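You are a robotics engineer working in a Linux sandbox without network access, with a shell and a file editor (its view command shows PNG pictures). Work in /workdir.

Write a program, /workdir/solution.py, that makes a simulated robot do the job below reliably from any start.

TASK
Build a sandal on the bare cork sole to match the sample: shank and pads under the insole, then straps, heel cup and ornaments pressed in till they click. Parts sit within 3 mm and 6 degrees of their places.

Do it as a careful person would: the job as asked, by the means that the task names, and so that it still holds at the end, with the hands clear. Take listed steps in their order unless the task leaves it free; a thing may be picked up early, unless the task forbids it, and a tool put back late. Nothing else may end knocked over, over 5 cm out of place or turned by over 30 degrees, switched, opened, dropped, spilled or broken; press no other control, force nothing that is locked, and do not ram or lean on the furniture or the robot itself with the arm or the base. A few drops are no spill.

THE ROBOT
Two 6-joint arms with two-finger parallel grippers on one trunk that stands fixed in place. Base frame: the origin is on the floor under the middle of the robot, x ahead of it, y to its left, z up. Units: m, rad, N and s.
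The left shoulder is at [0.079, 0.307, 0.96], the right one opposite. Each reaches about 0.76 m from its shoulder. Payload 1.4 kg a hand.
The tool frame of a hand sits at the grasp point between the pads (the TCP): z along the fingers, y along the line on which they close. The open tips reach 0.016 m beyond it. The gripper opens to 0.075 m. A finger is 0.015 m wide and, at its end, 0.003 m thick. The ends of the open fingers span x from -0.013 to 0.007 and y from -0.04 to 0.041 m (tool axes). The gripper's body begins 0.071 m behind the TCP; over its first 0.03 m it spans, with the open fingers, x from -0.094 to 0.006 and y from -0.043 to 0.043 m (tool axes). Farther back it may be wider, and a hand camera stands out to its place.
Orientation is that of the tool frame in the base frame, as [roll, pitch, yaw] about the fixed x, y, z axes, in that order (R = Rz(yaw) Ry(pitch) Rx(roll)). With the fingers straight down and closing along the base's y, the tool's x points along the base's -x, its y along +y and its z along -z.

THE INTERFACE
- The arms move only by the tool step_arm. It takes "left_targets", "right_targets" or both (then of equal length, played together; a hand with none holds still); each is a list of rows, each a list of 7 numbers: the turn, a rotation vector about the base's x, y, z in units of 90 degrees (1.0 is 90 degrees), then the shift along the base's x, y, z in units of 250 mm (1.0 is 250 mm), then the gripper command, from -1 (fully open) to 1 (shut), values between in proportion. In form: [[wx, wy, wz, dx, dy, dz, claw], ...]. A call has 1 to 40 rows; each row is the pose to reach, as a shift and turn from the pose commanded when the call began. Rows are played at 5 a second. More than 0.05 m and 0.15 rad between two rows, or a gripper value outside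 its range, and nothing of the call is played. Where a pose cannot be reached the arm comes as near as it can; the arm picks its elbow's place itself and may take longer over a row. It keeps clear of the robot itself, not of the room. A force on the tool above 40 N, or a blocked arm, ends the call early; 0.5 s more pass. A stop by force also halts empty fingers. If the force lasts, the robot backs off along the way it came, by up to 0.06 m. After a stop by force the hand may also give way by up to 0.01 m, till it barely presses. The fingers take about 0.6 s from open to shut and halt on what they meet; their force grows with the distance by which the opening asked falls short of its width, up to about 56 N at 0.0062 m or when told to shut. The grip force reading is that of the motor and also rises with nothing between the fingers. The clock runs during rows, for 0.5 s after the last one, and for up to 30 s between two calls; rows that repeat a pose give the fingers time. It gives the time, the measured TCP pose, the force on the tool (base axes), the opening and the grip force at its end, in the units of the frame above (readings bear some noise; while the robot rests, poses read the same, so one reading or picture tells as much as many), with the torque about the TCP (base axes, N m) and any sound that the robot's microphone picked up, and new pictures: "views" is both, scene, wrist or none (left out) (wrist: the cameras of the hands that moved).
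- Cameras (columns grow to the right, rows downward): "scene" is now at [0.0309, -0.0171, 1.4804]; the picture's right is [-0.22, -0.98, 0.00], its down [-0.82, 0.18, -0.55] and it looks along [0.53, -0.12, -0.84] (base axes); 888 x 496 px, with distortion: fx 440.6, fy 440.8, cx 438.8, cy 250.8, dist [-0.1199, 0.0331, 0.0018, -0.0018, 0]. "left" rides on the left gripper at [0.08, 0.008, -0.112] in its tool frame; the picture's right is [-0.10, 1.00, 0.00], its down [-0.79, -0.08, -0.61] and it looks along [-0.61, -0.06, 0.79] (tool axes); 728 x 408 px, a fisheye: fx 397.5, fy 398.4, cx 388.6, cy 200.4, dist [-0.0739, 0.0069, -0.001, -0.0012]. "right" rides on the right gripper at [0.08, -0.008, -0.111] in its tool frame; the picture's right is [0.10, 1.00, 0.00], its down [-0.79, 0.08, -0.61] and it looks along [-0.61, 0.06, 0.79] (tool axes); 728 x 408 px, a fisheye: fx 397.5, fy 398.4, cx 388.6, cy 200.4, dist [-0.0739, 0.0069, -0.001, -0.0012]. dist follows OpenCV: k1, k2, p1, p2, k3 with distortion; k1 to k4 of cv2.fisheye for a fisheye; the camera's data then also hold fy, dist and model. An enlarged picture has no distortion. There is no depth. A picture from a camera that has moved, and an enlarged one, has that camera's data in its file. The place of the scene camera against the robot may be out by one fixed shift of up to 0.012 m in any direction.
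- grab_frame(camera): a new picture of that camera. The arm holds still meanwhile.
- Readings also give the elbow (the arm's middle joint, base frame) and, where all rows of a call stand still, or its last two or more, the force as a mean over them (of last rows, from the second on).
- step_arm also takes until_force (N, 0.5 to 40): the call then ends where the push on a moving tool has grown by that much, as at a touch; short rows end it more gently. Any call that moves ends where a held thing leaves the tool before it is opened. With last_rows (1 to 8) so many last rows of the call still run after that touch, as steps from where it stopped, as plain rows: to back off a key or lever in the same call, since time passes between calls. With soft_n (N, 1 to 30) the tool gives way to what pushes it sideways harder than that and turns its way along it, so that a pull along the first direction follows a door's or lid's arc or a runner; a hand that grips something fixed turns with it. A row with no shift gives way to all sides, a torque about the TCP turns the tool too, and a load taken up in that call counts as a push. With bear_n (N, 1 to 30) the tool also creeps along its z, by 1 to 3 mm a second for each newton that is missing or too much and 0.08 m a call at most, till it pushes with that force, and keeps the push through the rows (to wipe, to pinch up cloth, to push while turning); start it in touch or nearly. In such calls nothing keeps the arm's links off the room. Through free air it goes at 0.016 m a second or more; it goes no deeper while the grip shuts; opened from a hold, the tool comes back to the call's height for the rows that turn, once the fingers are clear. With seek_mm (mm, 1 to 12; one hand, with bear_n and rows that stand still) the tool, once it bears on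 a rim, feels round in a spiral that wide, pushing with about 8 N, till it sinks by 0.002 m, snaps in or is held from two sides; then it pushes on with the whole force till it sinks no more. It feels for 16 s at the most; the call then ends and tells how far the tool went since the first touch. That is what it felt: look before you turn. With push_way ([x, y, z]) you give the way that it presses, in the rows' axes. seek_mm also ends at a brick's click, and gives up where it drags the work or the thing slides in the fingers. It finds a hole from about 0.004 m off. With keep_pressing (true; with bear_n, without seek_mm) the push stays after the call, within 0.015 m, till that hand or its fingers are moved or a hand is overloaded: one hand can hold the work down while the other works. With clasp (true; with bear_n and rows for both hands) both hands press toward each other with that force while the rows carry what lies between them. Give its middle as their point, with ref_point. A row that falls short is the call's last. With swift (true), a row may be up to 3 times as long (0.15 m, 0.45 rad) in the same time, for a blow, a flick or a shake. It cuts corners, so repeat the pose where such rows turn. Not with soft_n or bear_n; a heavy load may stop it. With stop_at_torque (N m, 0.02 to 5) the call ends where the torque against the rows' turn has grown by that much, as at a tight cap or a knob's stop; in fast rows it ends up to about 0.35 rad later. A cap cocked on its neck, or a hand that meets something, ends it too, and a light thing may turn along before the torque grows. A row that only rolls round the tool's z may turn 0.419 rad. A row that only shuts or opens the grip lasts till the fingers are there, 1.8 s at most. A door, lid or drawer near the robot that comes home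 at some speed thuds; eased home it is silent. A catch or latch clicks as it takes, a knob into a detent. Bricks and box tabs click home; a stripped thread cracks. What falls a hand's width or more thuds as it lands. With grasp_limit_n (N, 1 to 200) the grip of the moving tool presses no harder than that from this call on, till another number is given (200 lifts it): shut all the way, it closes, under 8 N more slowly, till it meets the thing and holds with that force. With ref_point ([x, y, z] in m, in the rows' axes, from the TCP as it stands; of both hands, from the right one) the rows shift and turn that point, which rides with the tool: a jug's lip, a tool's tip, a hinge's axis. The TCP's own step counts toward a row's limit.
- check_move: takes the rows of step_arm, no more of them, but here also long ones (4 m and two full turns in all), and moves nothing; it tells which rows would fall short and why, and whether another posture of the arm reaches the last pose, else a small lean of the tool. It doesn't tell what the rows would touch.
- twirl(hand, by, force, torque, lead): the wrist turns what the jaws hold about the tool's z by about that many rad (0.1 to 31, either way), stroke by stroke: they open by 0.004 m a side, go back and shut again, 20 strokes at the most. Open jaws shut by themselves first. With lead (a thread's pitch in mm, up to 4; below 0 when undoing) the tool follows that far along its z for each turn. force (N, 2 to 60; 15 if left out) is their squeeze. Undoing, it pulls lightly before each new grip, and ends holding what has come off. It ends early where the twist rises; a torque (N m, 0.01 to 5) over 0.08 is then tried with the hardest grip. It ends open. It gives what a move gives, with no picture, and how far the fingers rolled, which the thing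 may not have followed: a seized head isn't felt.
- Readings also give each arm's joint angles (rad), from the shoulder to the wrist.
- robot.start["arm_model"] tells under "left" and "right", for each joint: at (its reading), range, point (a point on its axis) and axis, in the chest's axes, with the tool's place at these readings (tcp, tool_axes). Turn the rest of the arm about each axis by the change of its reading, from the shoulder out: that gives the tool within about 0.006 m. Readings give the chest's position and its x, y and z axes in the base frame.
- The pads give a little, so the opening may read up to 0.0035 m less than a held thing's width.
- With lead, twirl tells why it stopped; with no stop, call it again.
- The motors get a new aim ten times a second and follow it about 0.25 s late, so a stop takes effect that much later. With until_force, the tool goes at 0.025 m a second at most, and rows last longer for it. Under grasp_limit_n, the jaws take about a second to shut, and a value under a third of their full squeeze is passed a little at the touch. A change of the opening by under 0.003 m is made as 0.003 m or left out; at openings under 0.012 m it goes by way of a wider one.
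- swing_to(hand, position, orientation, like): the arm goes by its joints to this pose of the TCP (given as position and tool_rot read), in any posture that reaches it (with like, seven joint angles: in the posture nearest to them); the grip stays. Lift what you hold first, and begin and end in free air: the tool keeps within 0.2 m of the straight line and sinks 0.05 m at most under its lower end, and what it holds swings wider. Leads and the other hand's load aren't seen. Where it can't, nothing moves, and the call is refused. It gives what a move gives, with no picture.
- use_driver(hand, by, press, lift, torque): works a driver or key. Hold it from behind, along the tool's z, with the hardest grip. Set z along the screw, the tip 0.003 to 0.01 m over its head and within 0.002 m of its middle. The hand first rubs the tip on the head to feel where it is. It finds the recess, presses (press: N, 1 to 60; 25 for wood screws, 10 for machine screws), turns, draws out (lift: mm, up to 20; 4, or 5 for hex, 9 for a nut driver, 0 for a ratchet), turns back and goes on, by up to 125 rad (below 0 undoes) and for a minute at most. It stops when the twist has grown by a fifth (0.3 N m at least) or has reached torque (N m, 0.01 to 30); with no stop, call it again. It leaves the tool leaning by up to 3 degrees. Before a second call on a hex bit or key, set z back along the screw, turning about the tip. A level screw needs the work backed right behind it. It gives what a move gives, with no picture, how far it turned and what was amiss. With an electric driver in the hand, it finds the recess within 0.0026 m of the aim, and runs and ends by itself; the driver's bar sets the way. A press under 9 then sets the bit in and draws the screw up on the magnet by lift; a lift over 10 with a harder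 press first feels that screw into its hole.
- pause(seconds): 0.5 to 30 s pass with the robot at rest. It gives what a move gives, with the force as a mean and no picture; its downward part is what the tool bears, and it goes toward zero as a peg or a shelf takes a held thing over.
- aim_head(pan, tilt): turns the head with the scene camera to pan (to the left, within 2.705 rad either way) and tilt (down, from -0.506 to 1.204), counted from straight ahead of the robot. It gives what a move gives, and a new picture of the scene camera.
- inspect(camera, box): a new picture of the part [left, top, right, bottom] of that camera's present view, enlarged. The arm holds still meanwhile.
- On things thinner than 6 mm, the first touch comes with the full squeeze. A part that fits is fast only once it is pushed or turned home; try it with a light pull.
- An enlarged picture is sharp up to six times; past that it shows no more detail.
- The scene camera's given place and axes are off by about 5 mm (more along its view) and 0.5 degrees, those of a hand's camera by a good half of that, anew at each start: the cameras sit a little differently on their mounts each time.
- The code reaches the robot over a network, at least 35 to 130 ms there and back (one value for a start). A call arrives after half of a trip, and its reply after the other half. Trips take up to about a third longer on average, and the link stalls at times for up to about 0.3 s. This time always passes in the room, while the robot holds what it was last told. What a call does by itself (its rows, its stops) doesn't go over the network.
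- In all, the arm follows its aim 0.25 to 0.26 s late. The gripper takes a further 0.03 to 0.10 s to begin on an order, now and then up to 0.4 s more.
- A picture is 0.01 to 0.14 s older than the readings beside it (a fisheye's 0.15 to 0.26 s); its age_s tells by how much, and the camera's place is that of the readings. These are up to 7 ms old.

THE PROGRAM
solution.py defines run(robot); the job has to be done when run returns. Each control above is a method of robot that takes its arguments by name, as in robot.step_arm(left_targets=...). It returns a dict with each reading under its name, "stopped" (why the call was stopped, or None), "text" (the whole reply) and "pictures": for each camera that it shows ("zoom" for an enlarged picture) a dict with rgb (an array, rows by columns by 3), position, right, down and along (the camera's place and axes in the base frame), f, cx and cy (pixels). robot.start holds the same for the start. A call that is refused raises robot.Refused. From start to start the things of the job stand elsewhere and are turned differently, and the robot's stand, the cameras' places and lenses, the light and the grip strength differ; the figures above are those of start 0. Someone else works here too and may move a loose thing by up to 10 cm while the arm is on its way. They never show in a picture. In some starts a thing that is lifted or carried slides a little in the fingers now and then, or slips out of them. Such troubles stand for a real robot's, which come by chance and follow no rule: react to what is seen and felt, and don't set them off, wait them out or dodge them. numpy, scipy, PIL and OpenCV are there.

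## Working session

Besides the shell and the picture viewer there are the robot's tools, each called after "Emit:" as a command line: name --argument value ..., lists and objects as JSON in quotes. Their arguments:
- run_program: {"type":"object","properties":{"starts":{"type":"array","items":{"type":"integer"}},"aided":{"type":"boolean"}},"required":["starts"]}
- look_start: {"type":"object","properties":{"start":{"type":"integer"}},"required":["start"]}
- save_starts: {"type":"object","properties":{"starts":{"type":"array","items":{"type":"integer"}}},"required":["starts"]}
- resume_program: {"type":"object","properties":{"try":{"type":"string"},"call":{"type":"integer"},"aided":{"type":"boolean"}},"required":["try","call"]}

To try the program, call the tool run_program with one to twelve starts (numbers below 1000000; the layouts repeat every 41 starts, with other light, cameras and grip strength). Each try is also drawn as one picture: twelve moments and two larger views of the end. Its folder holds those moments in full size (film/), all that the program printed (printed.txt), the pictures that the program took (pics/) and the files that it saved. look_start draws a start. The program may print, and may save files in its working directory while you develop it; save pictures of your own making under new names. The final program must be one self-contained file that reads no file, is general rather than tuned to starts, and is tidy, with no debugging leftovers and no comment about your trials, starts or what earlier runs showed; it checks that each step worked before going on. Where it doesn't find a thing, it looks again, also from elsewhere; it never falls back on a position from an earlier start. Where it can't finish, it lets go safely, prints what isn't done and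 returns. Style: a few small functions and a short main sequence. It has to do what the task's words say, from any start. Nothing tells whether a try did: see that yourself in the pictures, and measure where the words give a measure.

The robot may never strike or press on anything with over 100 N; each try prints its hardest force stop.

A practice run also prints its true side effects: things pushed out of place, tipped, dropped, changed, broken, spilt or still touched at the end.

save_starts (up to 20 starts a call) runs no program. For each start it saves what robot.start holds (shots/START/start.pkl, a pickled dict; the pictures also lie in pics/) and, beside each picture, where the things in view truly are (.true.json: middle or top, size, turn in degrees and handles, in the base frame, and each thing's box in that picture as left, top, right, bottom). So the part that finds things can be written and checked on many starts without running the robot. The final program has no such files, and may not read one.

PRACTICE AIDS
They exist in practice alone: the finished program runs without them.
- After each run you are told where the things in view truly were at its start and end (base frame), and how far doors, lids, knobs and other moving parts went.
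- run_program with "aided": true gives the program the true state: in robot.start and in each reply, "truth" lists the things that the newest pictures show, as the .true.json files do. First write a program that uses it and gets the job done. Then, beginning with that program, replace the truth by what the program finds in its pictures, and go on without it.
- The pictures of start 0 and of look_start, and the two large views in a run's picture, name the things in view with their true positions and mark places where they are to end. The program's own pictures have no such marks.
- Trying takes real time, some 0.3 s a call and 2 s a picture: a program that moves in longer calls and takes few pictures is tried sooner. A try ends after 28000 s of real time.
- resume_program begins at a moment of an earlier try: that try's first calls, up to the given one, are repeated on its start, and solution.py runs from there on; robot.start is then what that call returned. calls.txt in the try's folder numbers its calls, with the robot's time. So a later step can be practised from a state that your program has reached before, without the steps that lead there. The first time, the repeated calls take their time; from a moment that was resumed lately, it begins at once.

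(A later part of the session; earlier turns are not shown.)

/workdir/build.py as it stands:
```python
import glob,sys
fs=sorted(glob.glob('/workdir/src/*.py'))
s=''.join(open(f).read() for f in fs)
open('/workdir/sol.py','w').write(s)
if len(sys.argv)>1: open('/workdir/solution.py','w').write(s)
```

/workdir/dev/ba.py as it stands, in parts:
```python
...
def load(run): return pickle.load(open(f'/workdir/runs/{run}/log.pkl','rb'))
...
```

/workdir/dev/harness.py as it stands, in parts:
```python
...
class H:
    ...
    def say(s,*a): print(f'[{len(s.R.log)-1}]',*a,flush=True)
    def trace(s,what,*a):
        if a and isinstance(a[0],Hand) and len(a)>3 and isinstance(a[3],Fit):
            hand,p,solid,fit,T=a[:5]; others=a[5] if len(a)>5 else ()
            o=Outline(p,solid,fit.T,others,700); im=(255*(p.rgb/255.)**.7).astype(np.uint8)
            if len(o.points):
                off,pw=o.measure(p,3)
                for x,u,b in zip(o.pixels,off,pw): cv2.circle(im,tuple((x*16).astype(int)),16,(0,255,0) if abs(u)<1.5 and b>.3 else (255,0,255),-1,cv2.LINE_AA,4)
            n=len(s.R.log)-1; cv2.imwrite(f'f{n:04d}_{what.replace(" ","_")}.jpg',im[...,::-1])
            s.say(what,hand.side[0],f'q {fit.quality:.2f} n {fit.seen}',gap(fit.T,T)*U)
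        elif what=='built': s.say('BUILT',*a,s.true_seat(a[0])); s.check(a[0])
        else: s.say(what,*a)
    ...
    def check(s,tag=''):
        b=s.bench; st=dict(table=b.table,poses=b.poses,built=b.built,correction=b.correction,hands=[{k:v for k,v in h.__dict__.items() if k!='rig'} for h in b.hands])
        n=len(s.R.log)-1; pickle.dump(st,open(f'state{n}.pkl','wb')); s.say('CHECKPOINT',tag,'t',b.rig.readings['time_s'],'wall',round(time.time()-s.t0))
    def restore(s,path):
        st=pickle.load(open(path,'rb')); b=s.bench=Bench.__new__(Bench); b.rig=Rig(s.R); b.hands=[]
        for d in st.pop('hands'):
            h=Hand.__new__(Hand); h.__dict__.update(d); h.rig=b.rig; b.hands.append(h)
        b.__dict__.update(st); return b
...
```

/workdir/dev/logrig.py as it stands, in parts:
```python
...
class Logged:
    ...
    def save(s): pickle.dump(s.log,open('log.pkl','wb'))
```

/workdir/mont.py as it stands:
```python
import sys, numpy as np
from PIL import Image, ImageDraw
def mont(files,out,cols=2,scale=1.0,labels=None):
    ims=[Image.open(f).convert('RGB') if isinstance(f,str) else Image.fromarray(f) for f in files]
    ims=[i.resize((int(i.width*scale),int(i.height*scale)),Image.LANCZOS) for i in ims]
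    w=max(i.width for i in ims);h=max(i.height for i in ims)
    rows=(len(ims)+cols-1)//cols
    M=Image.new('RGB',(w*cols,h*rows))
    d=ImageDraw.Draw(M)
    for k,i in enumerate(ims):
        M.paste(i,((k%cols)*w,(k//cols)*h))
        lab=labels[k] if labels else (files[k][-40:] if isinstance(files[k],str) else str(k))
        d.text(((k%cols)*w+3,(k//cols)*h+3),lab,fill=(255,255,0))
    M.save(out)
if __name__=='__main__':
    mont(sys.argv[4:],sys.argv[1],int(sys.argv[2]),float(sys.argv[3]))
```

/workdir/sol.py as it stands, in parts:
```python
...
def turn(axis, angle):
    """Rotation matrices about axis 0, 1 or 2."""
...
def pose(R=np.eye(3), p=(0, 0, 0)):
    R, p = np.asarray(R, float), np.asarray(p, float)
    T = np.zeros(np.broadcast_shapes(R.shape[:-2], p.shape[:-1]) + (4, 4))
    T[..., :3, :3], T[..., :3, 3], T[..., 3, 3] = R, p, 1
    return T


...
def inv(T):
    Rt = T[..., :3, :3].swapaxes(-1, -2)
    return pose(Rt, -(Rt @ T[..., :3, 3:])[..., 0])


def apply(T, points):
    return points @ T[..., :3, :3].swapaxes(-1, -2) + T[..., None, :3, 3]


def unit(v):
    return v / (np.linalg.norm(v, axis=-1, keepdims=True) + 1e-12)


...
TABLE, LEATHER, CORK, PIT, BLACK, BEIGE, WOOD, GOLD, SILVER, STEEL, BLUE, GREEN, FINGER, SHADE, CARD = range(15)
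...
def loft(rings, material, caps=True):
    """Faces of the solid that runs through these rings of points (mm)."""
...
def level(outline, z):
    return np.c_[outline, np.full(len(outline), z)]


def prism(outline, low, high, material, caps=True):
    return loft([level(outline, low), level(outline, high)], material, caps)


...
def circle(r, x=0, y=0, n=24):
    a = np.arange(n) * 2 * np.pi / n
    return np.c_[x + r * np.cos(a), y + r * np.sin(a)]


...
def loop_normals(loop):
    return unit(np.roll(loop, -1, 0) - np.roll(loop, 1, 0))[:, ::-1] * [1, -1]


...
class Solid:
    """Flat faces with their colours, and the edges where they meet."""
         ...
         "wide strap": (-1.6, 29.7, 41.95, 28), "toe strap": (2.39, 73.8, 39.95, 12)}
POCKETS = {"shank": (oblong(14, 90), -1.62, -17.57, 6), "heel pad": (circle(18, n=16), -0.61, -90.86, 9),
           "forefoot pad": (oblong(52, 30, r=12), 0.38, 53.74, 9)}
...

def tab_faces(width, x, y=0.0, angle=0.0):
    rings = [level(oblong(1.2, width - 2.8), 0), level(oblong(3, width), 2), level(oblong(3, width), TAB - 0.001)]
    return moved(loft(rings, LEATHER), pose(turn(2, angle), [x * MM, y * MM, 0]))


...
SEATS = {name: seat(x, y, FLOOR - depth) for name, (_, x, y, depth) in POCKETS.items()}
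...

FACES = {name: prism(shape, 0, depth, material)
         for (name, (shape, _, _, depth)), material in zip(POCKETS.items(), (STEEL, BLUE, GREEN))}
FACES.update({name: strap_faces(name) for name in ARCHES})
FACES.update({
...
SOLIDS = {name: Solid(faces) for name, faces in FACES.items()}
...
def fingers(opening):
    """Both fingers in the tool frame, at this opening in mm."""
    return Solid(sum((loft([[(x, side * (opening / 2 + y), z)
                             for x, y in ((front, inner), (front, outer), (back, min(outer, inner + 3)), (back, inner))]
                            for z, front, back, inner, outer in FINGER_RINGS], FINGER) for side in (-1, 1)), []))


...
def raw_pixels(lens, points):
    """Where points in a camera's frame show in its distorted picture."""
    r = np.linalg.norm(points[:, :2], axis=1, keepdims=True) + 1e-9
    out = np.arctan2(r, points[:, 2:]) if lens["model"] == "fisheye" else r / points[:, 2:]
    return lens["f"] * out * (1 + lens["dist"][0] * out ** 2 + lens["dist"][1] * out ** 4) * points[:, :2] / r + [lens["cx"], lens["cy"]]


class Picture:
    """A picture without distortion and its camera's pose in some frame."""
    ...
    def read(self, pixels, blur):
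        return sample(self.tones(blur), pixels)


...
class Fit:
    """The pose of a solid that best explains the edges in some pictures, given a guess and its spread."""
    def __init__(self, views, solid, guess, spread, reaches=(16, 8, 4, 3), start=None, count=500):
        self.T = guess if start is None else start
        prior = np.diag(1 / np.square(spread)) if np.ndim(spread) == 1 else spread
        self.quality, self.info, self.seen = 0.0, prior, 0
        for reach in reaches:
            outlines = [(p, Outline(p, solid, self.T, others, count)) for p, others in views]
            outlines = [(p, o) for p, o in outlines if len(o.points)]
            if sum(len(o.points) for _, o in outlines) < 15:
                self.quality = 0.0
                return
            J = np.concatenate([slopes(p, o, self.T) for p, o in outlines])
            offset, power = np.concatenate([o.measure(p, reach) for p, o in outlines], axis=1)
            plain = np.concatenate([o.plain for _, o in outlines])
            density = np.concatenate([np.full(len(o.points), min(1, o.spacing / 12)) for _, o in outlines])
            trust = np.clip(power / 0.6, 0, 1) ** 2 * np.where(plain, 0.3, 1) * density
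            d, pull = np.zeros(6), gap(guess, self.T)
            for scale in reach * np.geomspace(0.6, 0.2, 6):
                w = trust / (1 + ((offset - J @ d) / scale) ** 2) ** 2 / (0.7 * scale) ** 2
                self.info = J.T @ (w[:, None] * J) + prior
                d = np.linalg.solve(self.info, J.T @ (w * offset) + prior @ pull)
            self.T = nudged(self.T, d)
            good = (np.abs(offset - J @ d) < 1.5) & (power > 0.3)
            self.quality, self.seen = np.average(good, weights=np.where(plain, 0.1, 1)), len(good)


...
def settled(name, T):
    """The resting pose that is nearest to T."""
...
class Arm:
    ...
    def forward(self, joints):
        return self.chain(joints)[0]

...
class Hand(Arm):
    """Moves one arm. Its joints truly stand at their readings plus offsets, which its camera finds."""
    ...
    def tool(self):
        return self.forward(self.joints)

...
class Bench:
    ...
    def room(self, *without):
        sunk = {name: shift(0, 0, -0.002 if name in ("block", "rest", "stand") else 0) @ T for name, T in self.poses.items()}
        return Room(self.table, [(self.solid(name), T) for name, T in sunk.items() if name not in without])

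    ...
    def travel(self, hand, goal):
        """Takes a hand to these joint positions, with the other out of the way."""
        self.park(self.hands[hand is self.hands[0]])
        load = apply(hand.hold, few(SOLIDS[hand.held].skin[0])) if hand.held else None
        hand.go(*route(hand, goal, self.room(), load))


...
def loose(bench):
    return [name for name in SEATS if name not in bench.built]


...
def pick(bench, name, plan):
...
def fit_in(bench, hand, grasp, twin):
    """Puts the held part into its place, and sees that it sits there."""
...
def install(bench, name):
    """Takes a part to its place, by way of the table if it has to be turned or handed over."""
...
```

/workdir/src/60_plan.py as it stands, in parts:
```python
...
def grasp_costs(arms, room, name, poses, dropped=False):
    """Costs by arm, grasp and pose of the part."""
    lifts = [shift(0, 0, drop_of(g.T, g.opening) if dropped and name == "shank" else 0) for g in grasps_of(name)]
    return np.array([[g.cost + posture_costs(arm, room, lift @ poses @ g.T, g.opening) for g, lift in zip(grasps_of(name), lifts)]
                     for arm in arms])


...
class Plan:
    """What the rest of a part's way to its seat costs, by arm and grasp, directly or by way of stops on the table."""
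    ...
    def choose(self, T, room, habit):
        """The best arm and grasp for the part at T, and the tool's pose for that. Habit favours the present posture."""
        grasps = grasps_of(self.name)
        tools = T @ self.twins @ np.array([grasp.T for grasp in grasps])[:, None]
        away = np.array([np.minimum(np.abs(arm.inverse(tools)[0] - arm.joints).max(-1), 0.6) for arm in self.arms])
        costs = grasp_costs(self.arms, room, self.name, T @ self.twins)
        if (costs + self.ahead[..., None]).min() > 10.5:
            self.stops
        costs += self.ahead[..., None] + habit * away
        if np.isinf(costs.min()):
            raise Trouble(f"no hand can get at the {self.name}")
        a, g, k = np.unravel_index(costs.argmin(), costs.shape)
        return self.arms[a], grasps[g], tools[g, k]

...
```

```bash
cd /workdir && ls runs/027_start1 | head -80; tail -30 runs/027_start1/printed.txt; cat shots/1/pics/000_scene.true.json | head -c 3000
```

```text
calls.txt
f0005_heel_pad.jpg
f0005_shank.jpg
f0007_shank.jpg
f0013_hold_shank.jpg
f0016_hold_shank.jpg
f0016_sole.jpg
f0018_hold_shank.jpg
f0018_sole.jpg
f0020_hold_shank.jpg
f0020_sole.jpg
f0022_hold_shank.jpg
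f0022_sole.jpg
f0024_sole.jpg
f0027_hold_shank.jpg
f0027_sole.jpg
f0029_sole.jpg
f0032_hold_shank.jpg
f0032_sole.jpg
f0034_sole.jpg
f0037_hold_shank.jpg
f0037_sole.jpg
f0039_hold_shank.jpg
f0039_sole.jpg
f0041_sole.jpg
f0044_part_shank.jpg
f0044_sole.jpg
f0046_heel_pad.jpg
film
film.png
log.pkl
pics
printed.txt
solution.py
state44.pkl
[39] hold shank l q 0.95 n 372 [0.  0.7 0.7 0.4 0.1 0. ]
[39] sole l q 0.90 n 488 [-0.8 -0.9 -0.5  0.   0.1 -0.1]
[39] aim [-1.7  0.8 -4.6 -0.8  0.1 -0.1] miss 0.5 tilt 1.1
[41] sole l q 0.89 n 501 [-0.3 -0.  -0.4 -0.   0.  -0.1]
[41] down [0.6 0.1 0.8 1.1 0.2 0.2]
[44] sole l q 0.86 n 521 [ 1.9  2.1  0.6 -0.1 -0.   0.3]
[44] part shank l q 0.99 n 318 [ 0.1  0.4  0.3  0.2 -0.4  0.1]
[44] BUILT shank ('TRUE off', array([ 0.358, -0.17 , -0.1  ]), 'yaw', -180.0, 'tilt', 0)
[44] CHECKPOINT shank t 181.0 wall 55
[46] heel pad l q 0.59 n 500 [ 9.022 -1.607 -2.627 -0.015 -0.399  0.748]
Traceback (most recent call last):
  File "solution.py", line 8, in run
    for name in loose(b): install(b,name)
                          ~~~~~~~^^^^^^^^
  File "/workdir/sol.py", line 1590, in install
    hand, grasp = pick(bench, name, plan)
                  ~~~~^^^^^^^^^^^^^^^^^^^
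  File "/workdir/sol.py", line 1396, in pick
    hand, grasp, tool = approach(bench, name, plan)
                        ~~~~~~~~^^^^^^^^^^^^^^^^^^^
  File "/workdir/sol.py", line 1367, in approach
    hand, grasp, tool = plan.choose(bench.poses[name], bench.room(name), habit)
                        ~~~~~~~~~~~^^^^^^^^^^^^^^^^^^^^^^^^^^^^^^^^^^^^^^^^^^^^
  File "/workdir/sol.py", line 1109, in choose
    raise Trouble(f"no hand can get at the {self.name}")
sol.Trouble: no hand can get at the heel pad
{"time_s": 0.0, "things": [{"name": "cork sole", "centre": [0.469, -0.041, 0.757], "size": [0.098, 0.254, 0.034], "yaw": -180.0, "tilt": 0, "foot_top_z": [0.74, 0.774], "box": [380, 204, 512, 255]}, {"name": "shoe shank", "centre": [0.551, 0.269, 0.755], "size": [0.014, 0.09, 0.006], "yaw": 153.0, "tilt": 0, "foot_top_z": [0.752, 0.758], "box": [275, 192, 314, 214]}, {"name": "heel pad", "centre": [0.648, 0.252, 0.744], "size": [0.036, 0.036, 0.009], "yaw": 70.0, "tilt": 0, "foot_top_z": [0.74, 0.749], "box": [301, 162, 318, 177]}, {"name": "forefoot pad", "centre": [0.463, 0.159, 0.744], "size": [0.052, 0.03, 0.009], "yaw": -9.0, "tilt": 0, "foot_top_z": [0.74, 0.749], "box": [336, 227, 355, 252]}, {"name": "leather insole", "centre": [0.344, 0.203, 0.756], "size": [0.079, 0.235, 0.004], "yaw": 174.0, "tilt": 0, "foot_top_z": [0.754, 0.758], "box": [254, 274, 378, 317]}, {"name": "heel cup", "centre": [0.467, -0.251, 0.763], "size": [0.068, 0.047, 0.057], "yaw": 175.0, "tilt": 90, "foot_top_z": [0.74, 0.787], "box": [535, 205, 571, 240]}, {"name": "toe strap", "centre": [0.341, -0.083, 0.749], "size": [0.083, 0.018, 0.036], "yaw": 13.0, "tilt": 90, "foot_top_z": [0.74, 0.758], "box": [456, 270, 484, 315]}, {"name": "wide strap", "centre": [0.309, -0.253, 0.757], "size": [0.087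, 0.034, 0.053], "yaw": -78.0, "tilt": 90, "foot_top_z": [0.74, 0.774], "box": [538, 280, 590, 320]}, {"name": "instep strap", "centre": [0.621, -0.466, 0.753], "size": [0.073, 0.026, 0.076], "yaw": -133.0, "tilt": 90, "foot_top_z": [0.74, 0.766], "box": [613, 147, 655, 185]}, {"name": "small dome stud", "centre": [0.367, -0.228, 0.747], "size": [0.014, 0.014, 0.014], "yaw": -10.0, "tilt": 0, "foot_top_z": [0.74, 0.754], "box": [543, 272, 551, 279]}, {"name": "sandal buckle", "centre": [0.601, -0.367, 0.762], "size": [0.056, 0.029, 0.009], "yaw": 178.0, "tilt": 0, "foot_top_z": [0.758, 0.767], "box": [585, 163, 600, 184]}, {"name": "large dome stud", "centre": [0.514, -0.439, 0.747], "size": [0.022, 0.022, 0.014], "yaw": -109.0, "tilt": 0, "foot_top_z": [0.74, 0.754], "box": [627, 204, 639, 213]}, {"name": "insole rest", "centre": [0.344, 0.204, 0.747], "size": [0.22, 0.03, 0.014], "yaw": -96.0, "tilt": 0, "foot_top_z": [0.74, 0.754]}, {"name": "vacuum flask", "centre": [0.4, -0.82, 1.086], "size": [0.076, 0.076, 0.253], "yaw": 0.0, "tilt": 0, "foot_top_z": [0.96, 1.213]}, {"name": "ornament stand", "centre": [0.564, -0.366, 0.749], "size": [0.05, 0.15, 0.018], "yaw": -92.0, "tilt": 0, "foot_top_z": [0.74, 0.758], "box": [576, 162, 613, 221]}, {"name": "shank block", "centre": [0.551, 0.269, 0.746], "size": [0.03, 0.05, 0.012], "yaw": -117.0, "tilt": 0, "foot_top_z": [0.74, 0.752], "box": [283, 193, 309, 218]}]}
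```

View /workdir/runs/027_start1/f0046_heel_pad.jpg

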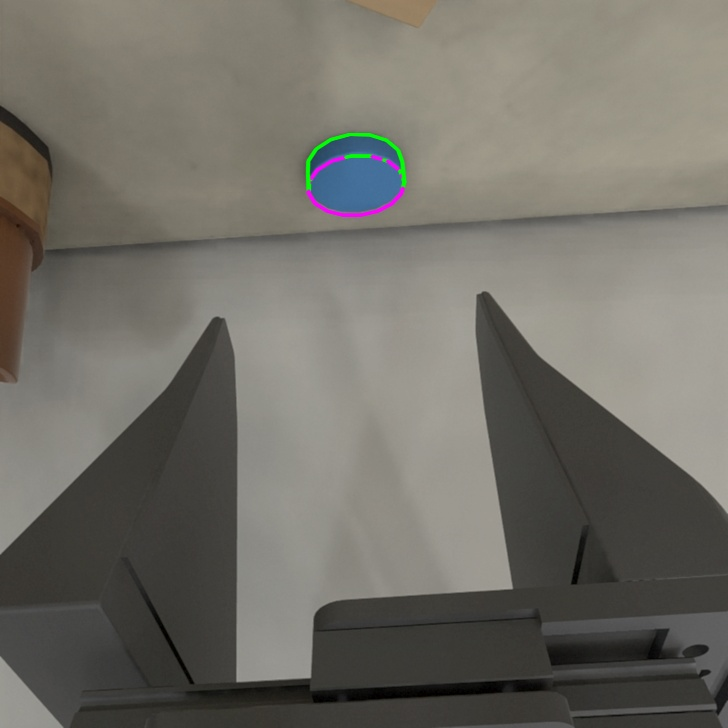

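```bash
cd /workdir && ls runs/027_start1/pics | tail -5; cat dev/logrig.py dev/replay.py; python3 -c "
from PIL import Image
a=Image.open('runs/027_start1/f0046_heel_pad.jpg').crop((286,110,426,240)).resize((840,780),Image.BICUBIC); a.save('v/m.png')"
```

```text
111_zoom.png
115_zoom.json
115_zoom.png
117_zoom.json
117_zoom.png
import sys,time,pickle; sys.path[:0]=['/workdir','/workdir/dev']
import numpy as np
np.set_printoptions(precision=2,suppress=True,linewidth=200)
class Logged:
    """wraps robot; keeps every call"""
    def __init__(s,robot):
        s._r=robot; s.start=robot.start; s.Refused=robot.Refused; s.log=[dict(robot.start,n=0,call='start',args={})]; s.notes=[]
    def __getattr__(s,name):
        def f(**k):
            t=time.time(); r=getattr(s._r,name)(**k)
            e={kk:v for kk,v in r.items() if kk!='arm_model'}; e.update(call=name,args=k,n=len(s.log),wall=time.time()-t); s.log.append(e); return r
        return f
    def save(s): pickle.dump(s.log,open('log.pkl','wb'))
from harness import *
class Done(BaseException): pass
class Replay:
    class Refused(Exception): pass
    def __init__(s,run): s.L=pickle.load(open(f'/workdir/runs/{run}/log.pkl','rb')); s.start=s.L[0]; s.i=0
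    def __getattr__(s,name):
        def f(**k):
            s.i+=1
            if s.i>=len(s.L): raise Done
            assert s.L[s.i]['call']==name,(s.i,name,s.L[s.i]['call']); return s.L[s.i]
        return f
```

View /workdir/v/m.png

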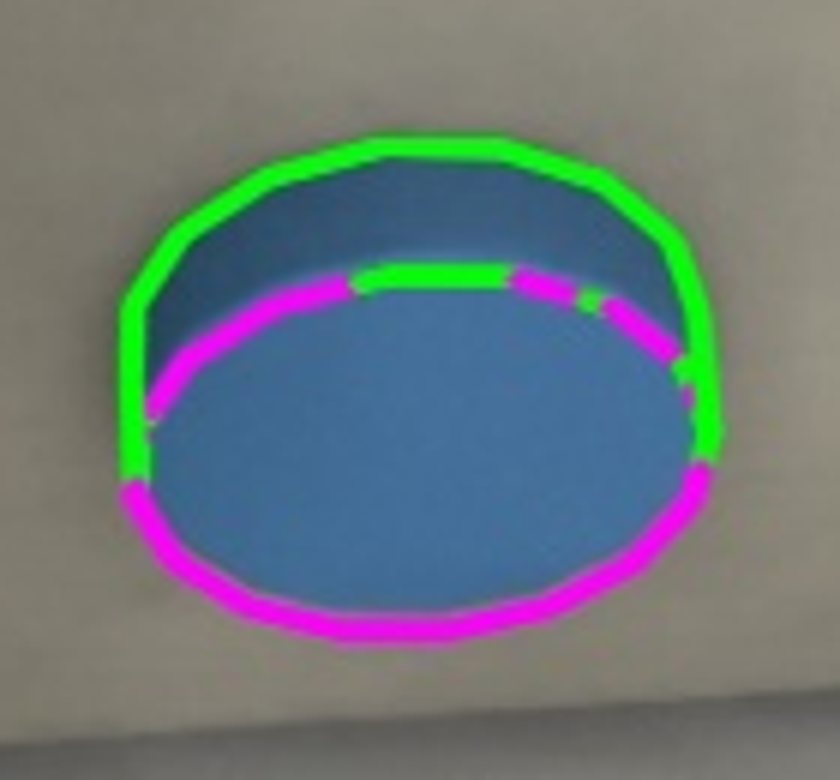

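```bash
cd /workdir && python3 -c "
from PIL import Image
a=Image.open('runs/027_start1/pics/117_zoom.png').crop((286,110,426,240)).resize((840,780),Image.BICUBIC); a.save('v/m.png')"; ls dev
```

```text
__pycache__
an1.py
arm0.py
b1.py
b2.py
b3.py
b4.py
ba.py
buckle.pkl
c1.py
c2.py
cache_top.py
cup.pkl
exp.py
harness.py
instep.pkl
kin.py
kin2.py
lay.py
lay0.py
logrig.py
m_cup.py
m_finger.py
m_orn.py
m_sole.py
m_sole2.py
m_strap.py
replay.py
show.py
sole.pkl
sole2.pkl
sole3.pkl
stitch.py
t1.py
t2.py
t3.py
t4.py
t5.py
t6.py
tf.py
tg.py
toe.pkl
tp.py
tp2.py
unwrap.py
wide.pkl
x0.py
```

View /workdir/v/m.png

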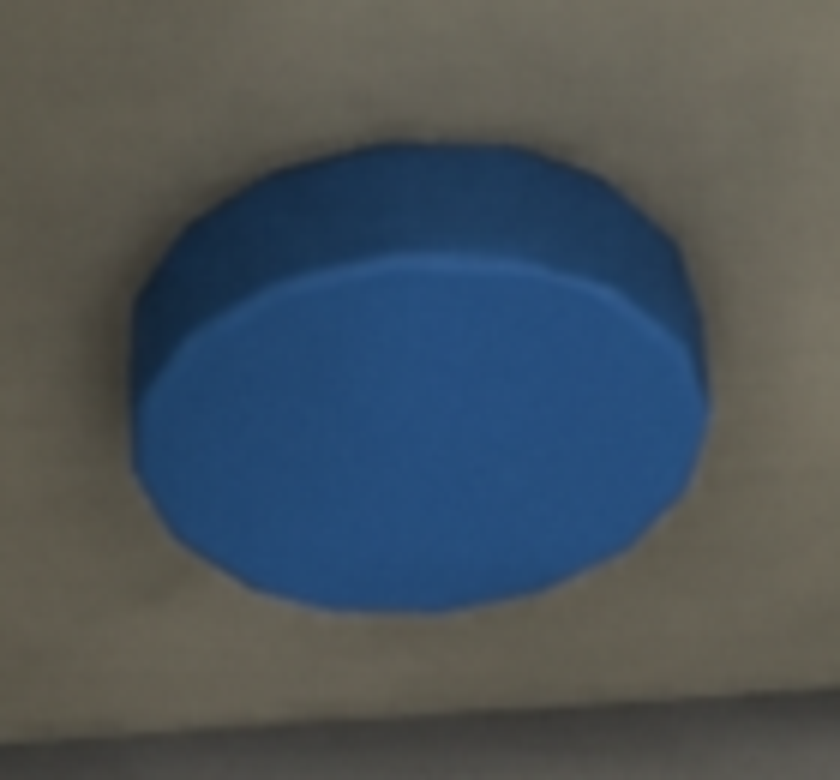

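```bash
cd /workdir && python3 - <<'E'
import re
p='src/60_plan.py'; s=open(p).read()
s=s.replace("costs = grasp_costs(self.arms, room, self.name, T @ self.twins)","costs = grasp_costs(self.arms, room, self.name, settled(self.name, T) @ self.twins)")
open(p,'w').write(s)
E
python3 build.py; cat > solution.py <<'E'
import sys; sys.path[:0]=['/workdir','/workdir/dev']
from harness import *
def show(h,b,hand,name):
    # hold the part edge-on to the head camera
    cam=Picture(b.rig("aim_head",pan=0.0,tilt=0.9)["pictures"]["scene"]); eye=cam.T[:3,3]
    rng=np.random.default_rng(0); q=np.array([0,.4,1.5,0,0,0])+np.array([1.2,.9,1.2,1.4,1.2,1.8])*rng.uniform(-1,1,(300000,6))
    T=hand.forward(q)@hand.hold; d=T[:,:3,3]-eye; tool=hand.forward(q)
    ok=(np.abs((unit(d)*T[:,:3,2]).sum(1))<0.03)&(T[:,2,3]>1.0)&(T[:,0,3]>0.3)&(T[:,0,3]<0.5)&(np.abs(T[:,1,3])<0.15)&((unit(d)*tool[:,:3,0]).sum(1)<-0.8)
    q=q[ok]; q=q[np.linalg.norm(d[ok],axis=1).argmin()]
    back=hand.joints; b.travel(hand,q)
    lens=b.rig("grab_frame",camera="scene")["pictures"]["scene"]
    px=raw_pixels(lens,apply(inv(Picture(lens).T),(hand.tool@hand.hold)[None,:3,3]))[0]
    z=b.rig("inspect",camera="scene",box=[int(px[0]-60),int(px[1]-45),int(px[0]+60),int(px[1]+45)])["pictures"]["zoom"]
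    cv2.imwrite(f'side_{name}.png',z['rgb'][...,::-1]); h.say(name,'px/mm',z['f']/np.linalg.norm((hand.tool@hand.hold)[:3,3]-eye)/1e3)
def run(robot):
    h=H(robot)
    try:
        b=h.restore('/workdir/runs/027_start1/state44.pkl')
        for name in ('heel pad','forefoot pad','insole'):
            plan = Plan(b.hands, name, b.poses["sole"] @ SEATS[name], b.room(name))
            hand,grasp=pick(b,name,plan); h.check('held')
            show(h,b,hand,name)
            goal, seated = plan.goal(hand, inv(hand.hold), grasp.opening, grasp.final)
            fit_in(b, hand, grasp, inv(plan.seats[0]) @ goal)
            b.built+=(name,); h.trace('built',name)
    finally: h.R.save()
E
```

```text
(no output)
```

Emit:
resume_program --try "027_start1" --call 92 --aided true

```text
start 1: the program crashed; ended at 199 s after 11 calls; force stops 0; side effects: sd heel is still touched; picture: runs/028_start1/film.png
truly, at the start (base frame, m): cork sole middle [0.469, -0.041, 0.757], turned -180.0 degrees; shoe shank middle [0.551, 0.269, 0.755], turned 153.0 degrees; heel pad middle [0.648, 0.252, 0.744], turned 70.0 degrees; forefoot pad middle [0.463, 0.159, 0.744], turned -9.0 degrees; leather insole middle [0.344, 0.203, 0.756], turned 174.0 degrees; heel cup middle [0.467, -0.251, 0.763], turned 175.0 degrees; toe strap middle [0.341, -0.083, 0.749], turned 13.0 degrees; wide strap middle [0.309, -0.253, 0.757], turned -78.0 degrees; instep strap middle [0.621, -0.466, 0.753], turned -133.0 degrees; small dome stud middle [0.367, -0.228, 0.747], turned -10.0 degrees; sandal buckle middle [0.601, -0.367, 0.762], turned 178.0 degrees; large dome stud middle [0.514, -0.439, 0.747], turned -109.0 degrees; insole rest middle [0.344, 0.204, 0.747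], turned -96.0 degrees; vacuum flask middle [0.4, -0.82, 1.086], turned 0.0 degrees; ornament stand middle [0.564, -0.366, 0.749], turned -92.0 degrees; shank block middle [0.551, 0.269, 0.746], turned -117.0 degrees
truly, at the end (base frame, m): cork sole middle [0.469, -0.041, 0.757], turned 180.0 degrees; shoe shank middle [0.471, -0.025, 0.768], turned 0.0 degrees; heel pad middle [0.648, 0.249, 0.772], turned 71.0 degrees; forefoot pad middle [0.463, 0.159, 0.744], turned -9.0 degrees; leather insole middle [0.344, 0.203, 0.756], turned 174.0 degrees; heel cup middle [0.467, -0.251, 0.763], turned 175.0 degrees; toe strap middle [0.341, -0.083, 0.749], turned 13.0 degrees; wide strap middle [0.309, -0.253, 0.757], turned -78.0 degrees; instep strap middle [0.621, -0.466, 0.753], turned -133.0 degrees; small dome stud middle [0.367, -0.228, 0.747], turned -10.0 degrees; sandal buckle middle [0.601, -0.367, 0.762], turned 178.0 degrees; large dome stud middle [0.514, -0.439, 0.747], turned -109.0 degrees; shank block middle [0.551, 0.269, 0.746], turned -117.0 degrees; finished sandal middle [0.614, 0.021, 0.795], turned 174.0 degrees
[2] heel pad l q 0.59 n 500 [ 9.6 -1.5 -2.6 -0.  -0.4 -0.2]
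[4] heel pad l q 0.76 n 500 [ 3.  -0.8 -1.1  0.2  1.2 -0.2]
[6] heel pad l q 0.72 n 500 [-1.9 -3.8  2.2 -0.4  0.3 -2.2]
[7] at grasp [-0.   1.8  0.   0.5  5.9  1.6]
[8] gripped heel pad 34.0 36.00000019505393 13.0
[10] hold heel pad l q 0.70 n 455 [ 1.7 -0.5 -0.6 -0.2 -0.3 -0.2]
[10] CHECKPOINT held t 197.8 wall 12
Traceback (most recent call last):
  File "solution.py", line 22, in run
    show(h,b,hand,name)
    ~~~~^^^^^^^^^^^^^^^
  File "solution.py", line 9, in show
    q=q[ok]; q=q[np.linalg.norm(d[ok],axis=1).argmin()]
                 ~~~~~~~~~~~~~~~~~~~~~~~~~~~~~~~~~~~^^
ValueError: attempt to get argmin of an empty sequence
```

```bash
cd /workdir && python3 - <<'E'
p='solution.py'; s=open(p).read()
s=s.replace("&(T[:,2,3]>1.0)&(T[:,0,3]>0.3)&(T[:,0,3]<0.5)&(np.abs(T[:,1,3])<0.15)&((unit(d)*tool[:,:3,0]).sum(1)<-0.8)","&(T[:,2,3]>0.98)&(T[:,2,3]<1.25)&(T[:,0,3]>0.28)&(T[:,0,3]<0.55)&(np.abs(T[:,1,3])<0.25)&(np.abs((unit(d)*tool[:,:3,0]).sum(1))>0.75)")
s=s.replace("np.array([1.2,.9,1.2,1.4,1.2,1.8])","np.array([1.2,1.2,1.3,1.45,1.4,1.9])")
open(p,'w').write(s)
E
```

```text
(no output)
```

Emit:
resume_program --try "027_start1" --call 92 --aided true

```text
start 1: the program crashed; ended at 203 s after 15 calls; force stops 0; side effects: sd heel is still touched; picture: runs/029_start1/film.png
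truly, at the start (base frame, m): cork sole middle [0.469, -0.041, 0.757], turned -180.0 degrees; shoe shank middle [0.551, 0.269, 0.755], turned 153.0 degrees; heel pad middle [0.648, 0.252, 0.744], turned 70.0 degrees; forefoot pad middle [0.463, 0.159, 0.744], turned -9.0 degrees; leather insole middle [0.344, 0.203, 0.756], turned 174.0 degrees; heel cup middle [0.467, -0.251, 0.763], turned 175.0 degrees; toe strap middle [0.341, -0.083, 0.749], turned 13.0 degrees; wide strap middle [0.309, -0.253, 0.757], turned -78.0 degrees; instep strap middle [0.621, -0.466, 0.753], turned -133.0 degrees; small dome stud middle [0.367, -0.228, 0.747], turned -10.0 degrees; sandal buckle middle [0.601, -0.367, 0.762], turned 178.0 degrees; large dome stud middle [0.514, -0.439, 0.747], turned -109.0 degrees; insole rest middle [0.344, 0.204, 0.747], turned -96.0 degrees; vacuum flask middle [0.4, -0.82, 1.086], turned 0.0 degrees; ornament stand middle [0.564, -0.366, 0.749], turned -92.0 degrees; shank block middle [0.551, 0.269, 0.746], turned -117.0 degrees
truly, at the end (base frame, m): cork sole middle [0.469, -0.041, 0.757], turned 180.0 degrees; shoe shank middle [0.471, -0.025, 0.768], turned 0.0 degrees; heel pad middle [0.651, 0.249, 0.772], turned 71.0 degrees; forefoot pad middle [0.463, 0.159, 0.744], turned -9.0 degrees; leather insole middle [0.344, 0.203, 0.756], turned 174.0 degrees; heel cup middle [0.467, -0.251, 0.763], turned 175.0 degrees; toe strap middle [0.341, -0.083, 0.749], turned 13.0 degrees; wide strap middle [0.309, -0.253, 0.757], turned -78.0 degrees; instep strap middle [0.621, -0.466, 0.753], turned -133.0 degrees; small dome stud middle [0.367, -0.228, 0.747], turned -10.0 degrees; sandal buckle middle [0.601, -0.367, 0.762], turned 178.0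 degrees; large dome stud middle [0.514, -0.439, 0.747], turned -109.0 degrees; shank block middle [0.551, 0.269, 0.746], turned -117.0 degrees; finished sandal middle [0.614, 0.021, 0.795], turned 174.0 degrees; insole rest middle [0.344, 0.204, 0.747], turned -96.0 degrees
[2] heel pad l q 0.59 n 500 [ 9.5 -1.6 -2.4 -0.  -0.4  0.3]
[4] heel pad l q 0.75 n 500 [ 3.2 -0.8 -1.1  0.3  1.2 -0.4]
[6] heel pad l q 0.72 n 500 [-2.  -3.5  2.4 -0.5  0.2 -2.2]
[8] heel pad l q 0.74 n 500 [-0.7  2.7 -0.4 -0.2  0.3  0.7]
[10] heel pad l q 0.73 n 500 [ 0.3 -2.5  0.2  0.1 -0.3 -0.6]
[11] at grasp [2.  0.6 0.4 2.6 3.  0. ]
[12] gripped heel pad 34.0 36.00000019505393 13.0
[14] hold heel pad l q 0.69 n 458 [ 1.  -0.1 -0.   0.2 -0.1 -0.9]
[14] CHECKPOINT held t 201.9 wall 17
Traceback (most recent call last):
  File "solution.py", line 22, in run
    show(h,b,hand,name)
    ~~~~^^^^^^^^^^^^^^^
  File "solution.py", line 9, in show
    q=q[ok]; q=q[np.linalg.norm(d[ok],axis=1).argmin()]
                 ~~~~~~~~~~~~~~~~~~~~~~~~~~~~~~~~~~~^^
ValueError: attempt to get argmin of an empty sequence
```

```bash
cd /workdir && sed -i 's/(np.abs((unit(d)\*tool\[:,:3,0\]).sum(1))>0.75)/(np.abs((unit(d)*tool[:,:3,1]).sum(1))<0.15)\&((unit(d)*tool[:,:3,2]).sum(1)<0.2)/' solution.py && grep -c "tool\[:,:3,1\]" solution.py
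```

```text
1
```

Emit:
resume_program --try "027_start1" --call 92 --aided true

```text
start 1: the program crashed; ended at 199 s after 10 calls; force stops 0; side effects: sd heel is still touched; picture: runs/030_start1/film.png
truly, at the start (base frame, m): cork sole middle [0.469, -0.041, 0.757], turned -180.0 degrees; shoe shank middle [0.551, 0.269, 0.755], turned 153.0 degrees; heel pad middle [0.648, 0.252, 0.744], turned 70.0 degrees; forefoot pad middle [0.463, 0.159, 0.744], turned -9.0 degrees; leather insole middle [0.344, 0.203, 0.756], turned 174.0 degrees; heel cup middle [0.467, -0.251, 0.763], turned 175.0 degrees; toe strap middle [0.341, -0.083, 0.749], turned 13.0 degrees; wide strap middle [0.309, -0.253, 0.757], turned -78.0 degrees; instep strap middle [0.621, -0.466, 0.753], turned -133.0 degrees; small dome stud middle [0.367, -0.228, 0.747], turned -10.0 degrees; sandal buckle middle [0.601, -0.367, 0.762], turned 178.0 degrees; large dome stud middle [0.514, -0.439, 0.747], turned -109.0 degrees; insole rest middle [0.344, 0.204, 0.747], turned -96.0 degrees; vacuum flask middle [0.4, -0.82, 1.086], turned 0.0 degrees; ornament stand middle [0.564, -0.366, 0.749], turned -92.0 degrees; shank block middle [0.551, 0.269, 0.746], turned -117.0 degrees
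truly, at the end (base frame, m): cork sole middle [0.469, -0.041, 0.757], turned 180.0 degrees; shoe shank middle [0.471, -0.025, 0.768], turned 0.0 degrees; heel pad middle [0.648, 0.252, 0.768], turned 70.0 degrees; forefoot pad middle [0.463, 0.159, 0.744], turned -9.0 degrees; leather insole middle [0.344, 0.203, 0.756], turned 174.0 degrees; heel cup middle [0.467, -0.251, 0.763], turned 175.0 degrees; toe strap middle [0.341, -0.083, 0.749], turned 13.0 degrees; wide strap middle [0.309, -0.253, 0.757], turned -78.0 degrees; instep strap middle [0.621, -0.466, 0.753], turned -133.0 degrees; small dome stud middle [0.367, -0.228, 0.747], turned -10.0 degrees; sandal buckle middle [0.601, -0.367, 0.762], turned 178.0 degrees; large dome stud middle [0.514, -0.439, 0.747], turned -109.0 degrees; shank block middle [0.551, 0.269, 0.746], turned -117.0 degrees; finished sandal middle [0.614, 0.021, 0.795], turned 174.0 degrees; insole rest middle [0.344, 0.204, 0.747], turned -96.0 degrees
[2] heel pad l q 0.97 n 500 [12.  -1.7 -5.  -0.2  1.5 -0.8]
[4] heel pad l q 0.71 n 500 [-2.  -1.   2.7 -0.1 -0.3 -1.2]
[5] at grasp [ 1.5  0.4  1.5 -0.8 -2.8  1.5]
[6] at grasp [-0.7  0.3 -1.  -0.5  1.4 -1.8]
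[7] gripped heel pad 34.0 36.00000019505393 12.4
[9] hold heel pad l q 0.73 n 456 [ 2.7 -0.4  0.2  0.3 -0.8 -0.5]
[9] CHECKPOINT held t 197.0 wall 11
Traceback (most recent call last):
  File "solution.py", line 22, in run
    show(h,b,hand,name)
    ~~~~^^^^^^^^^^^^^^^
  File "solution.py", line 9, in show
    q=q[ok]; q=q[np.linalg.norm(d[ok],axis=1).argmin()]
                 ~~~~~~~~~~~~~~~~~~~~~~~~~~~~~~~~~~~^^
ValueError: attempt to get argmin of an empty sequence
```

```bash
cd /workdir && cat > /tmp/a.py <<'E'
import sys; sys.path[:0]=['/workdir','/workdir/dev']
from harness import *
st=pickle.load(open('runs/030_start1/state9.pkl','rb')); hand=Hand.__new__(Hand); hand.__dict__.update(st['hands'][0])
eye=np.array([.04,0,1.48])
rng=np.random.default_rng(0); q=np.array([0,.4,1.5,0,0,0])+np.array([1.2,1.2,1.3,1.45,1.4,1.9])*rng.uniform(-1,1,(300000,6))
T=hand.forward(q)@hand.hold; d=T[:,:3,3]-eye; tool=hand.forward(q)
c=[(np.abs((unit(d)*T[:,:3,2]).sum(1))<0.03),(T[:,2,3]>0.98)&(T[:,2,3]<1.25),(T[:,0,3]>0.28)&(T[:,0,3]<0.55),(np.abs(T[:,1,3])<0.25),(np.abs((unit(d)*tool[:,:3,1]).sum(1))<0.15),((unit(d)*tool[:,:3,2]).sum(1)<0.2)]
print([int(np.all(c[:k+1],0).sum()) for k in range(6)],hand.hold)
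E
python3 /tmp/a.py; python3 mont.py v/m.png 2 1 runs/030_start1/f0004_heel_pad.jpg runs/030_start1/f0009_hold_heel_pad.jpg
```

```text
[6716, 1055, 530, 268, 14, 0] [[ 0.  -0.7 -0.7  0. ]
 [-1.  -0.  -0.  -0. ]
 [-0.   0.7 -0.7  0. ]
 [ 0.   0.   0.   1. ]]
```

View /workdir/v/m.png

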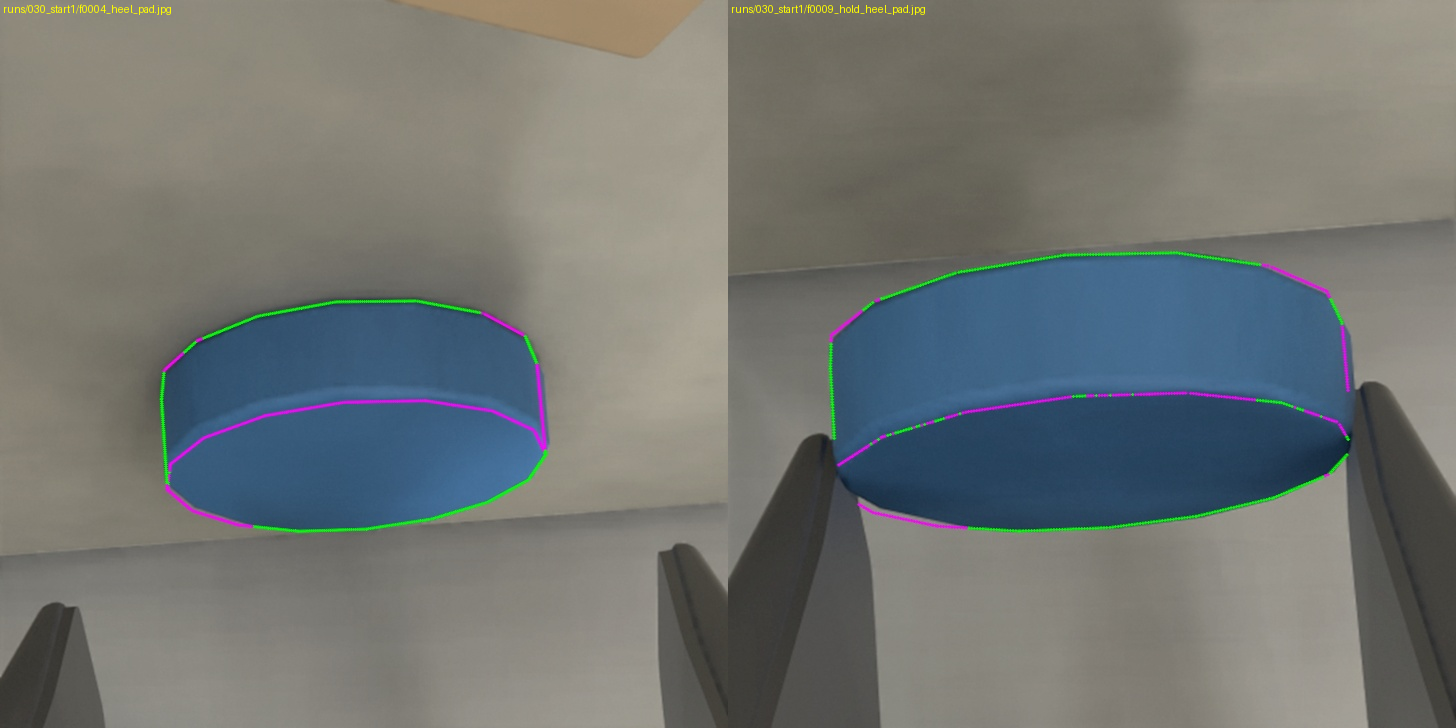

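```bash
cd /workdir && python3 - <<'E'
p='dev/harness.py'; s=open(p).read()
s=s.replace("            s.say(what,hand.side[0]","            s.fits.append((n,what,{k:v for k,v in p.__dict__.items() if k not in('rgb','blurs')},fit.T,T,hand.tool,hand.width)); pickle.dump(s.fits,open('fits.pkl','wb'))\n            s.say(what,hand.side[0]")
open(p,'w').write(s)
E
cat > /tmp/a.py <<'E'
import sys; sys.path[:0]=['/workdir','/workdir/dev']
from harness import *
st=pickle.load(open('runs/030_start1/state9.pkl','rb')); hand=Hand.__new__(Hand); hand.__dict__.update(st['hands'][0])
L=pickle.load(open('runs/030_start1/log.pkl','rb'))
p=Picture(L[9]['pictures']['zoom'],hand.mount); fing=[(fingers(34.0),np.eye(4))]
for n,r,b in itertools.product((16,32),(17.7,18),(0.001,0.4,0.7,1.0)):
    S=Solid(loft([level(circle(rr,n=n),z) for rr,z in ((r-b,0),(r,b),(r,9-b),(r-b,9))],BLUE))
    best=None
    for yaw in np.radians([0,6,11,17]) if n==16 else [0]:
        T=hand.hold@pose(turn(2,yaw))
        f=Fit([(p,fing)],S,T,[.002]*3+[.03,.03,.1],(24,12,6,4,3))
        if best is None or f.quality>best.quality: best=f
    print(n,r,b,round(best.quality,2),(best.T-hand.hold)[:3,3]*1e3)
E
python3 /tmp/a.py
```

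```text
16 17.7 0.001 0.72 [-0.5  0.2  0.9]
16 17.7 0.4 0.72 [ 1.3  0.2 -2.3]
16 17.7 0.7 0.74 [ 1.8  0.4 -3.1]
16 17.7 1.0 0.72 [ 2.2  0.4 -3.8]
16 18 0.001 0.75 [-0.6 -0.1  1. ]
16 18 0.4 0.75 [ 0.1  0.1 -0.2]
16 18 0.7 0.74 [ 0.5  0.3 -0.8]
16 18 1.0 0.71 [ 1.   0.3 -1.7]
32 17.7 0.001 0.71 [-0.6  0.1  1.2]
32 17.7 0.4 0.74 [ 0.5  0.2 -0.9]
32 17.7 0.7 0.69 [ 1.   0.3 -1.6]
32 17.7 1.0 0.69 [ 1.6  0.5 -2.7]
32 18 0.001 0.76 [-0.9 -0.1  1.7]
32 18 0.4 0.74 [-0.5  0.1  1. ]
32 18 0.7 0.72 [0.  0.3 0.1]
32 18 1.0 0.73 [ 0.4  0.4 -0.5]
```

```bash
cd /workdir && python3 - <<'E'
p='src/30_vision.py'; s=open(p).read()
s=s.replace("good = (np.abs(offset - J @ d) < 1.5) & (power > 0.3)","good = (np.abs(offset - J @ d) < reach / 2) & (power > 0.3)")
open(p,'w').write(s)
p='src/20_models.py'; s=open(p).read()
s=s.replace('''"heel pad": (circle(18, n=16),''','''"heel pad": (circle(17.85, n=32),''')
s=s.replace('''FACES = {name: prism(shape, 0, depth, material)
         for (name, (shape, _, _, depth)), material in zip(POCKETS.items(), (STEEL, BLUE, GREEN))}
''','''FACES = {"shank": prism(POCKETS["shank"][0], 0, 6, STEEL), "heel pad": pad_faces("heel pad", BLUE),
         "forefoot pad": pad_faces("forefoot pad", GREEN)}
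''')
s=s.replace('''def tab_faces(''','''def pad_faces(name, material):
    shape, _, _, depth = POCKETS[name]
    return loft([level(shape - by * loop_normals(shape) * -1, z) for by, z in ((0.5, 0), (0, 0.5), (0, depth - 0.5), (0.5, depth))], material)


def tab_faces(''')
open(p,'w').write(s)
E
python3 build.py; python3 -c "
from sol import *
print(loop_normals(circle(5,n=4)), SOLIDS['heel pad'].high, SOLIDS['forefoot pad'].high)"
```

```text
[[ 1.0000000e+00 -1.2246468e-16]
 [ 6.1232340e-17  1.0000000e+00]
 [-1.0000000e+00  1.2246468e-16]
 [-6.1232340e-17 -1.0000000e+00]] [0.01835 0.01835 0.009  ] [0.02649815 0.0154998  0.009     ]
```

```bash
cd /workdir && sed -i 's/shape - by \* loop_normals(shape) \* -1/shape - by * loop_normals(shape)/' src/20_models.py && python3 build.py && cat > solution.py <<'E'
import sys; sys.path[:0]=['/workdir','/workdir/dev']
from harness import *
def run(robot):
    h=H(robot)
    try:
        b=h.restore('/workdir/runs/027_start1/state44.pkl')
        for name in loose(b): install(b,name)
    finally: h.R.save()
E
```

```text
(no output)
```

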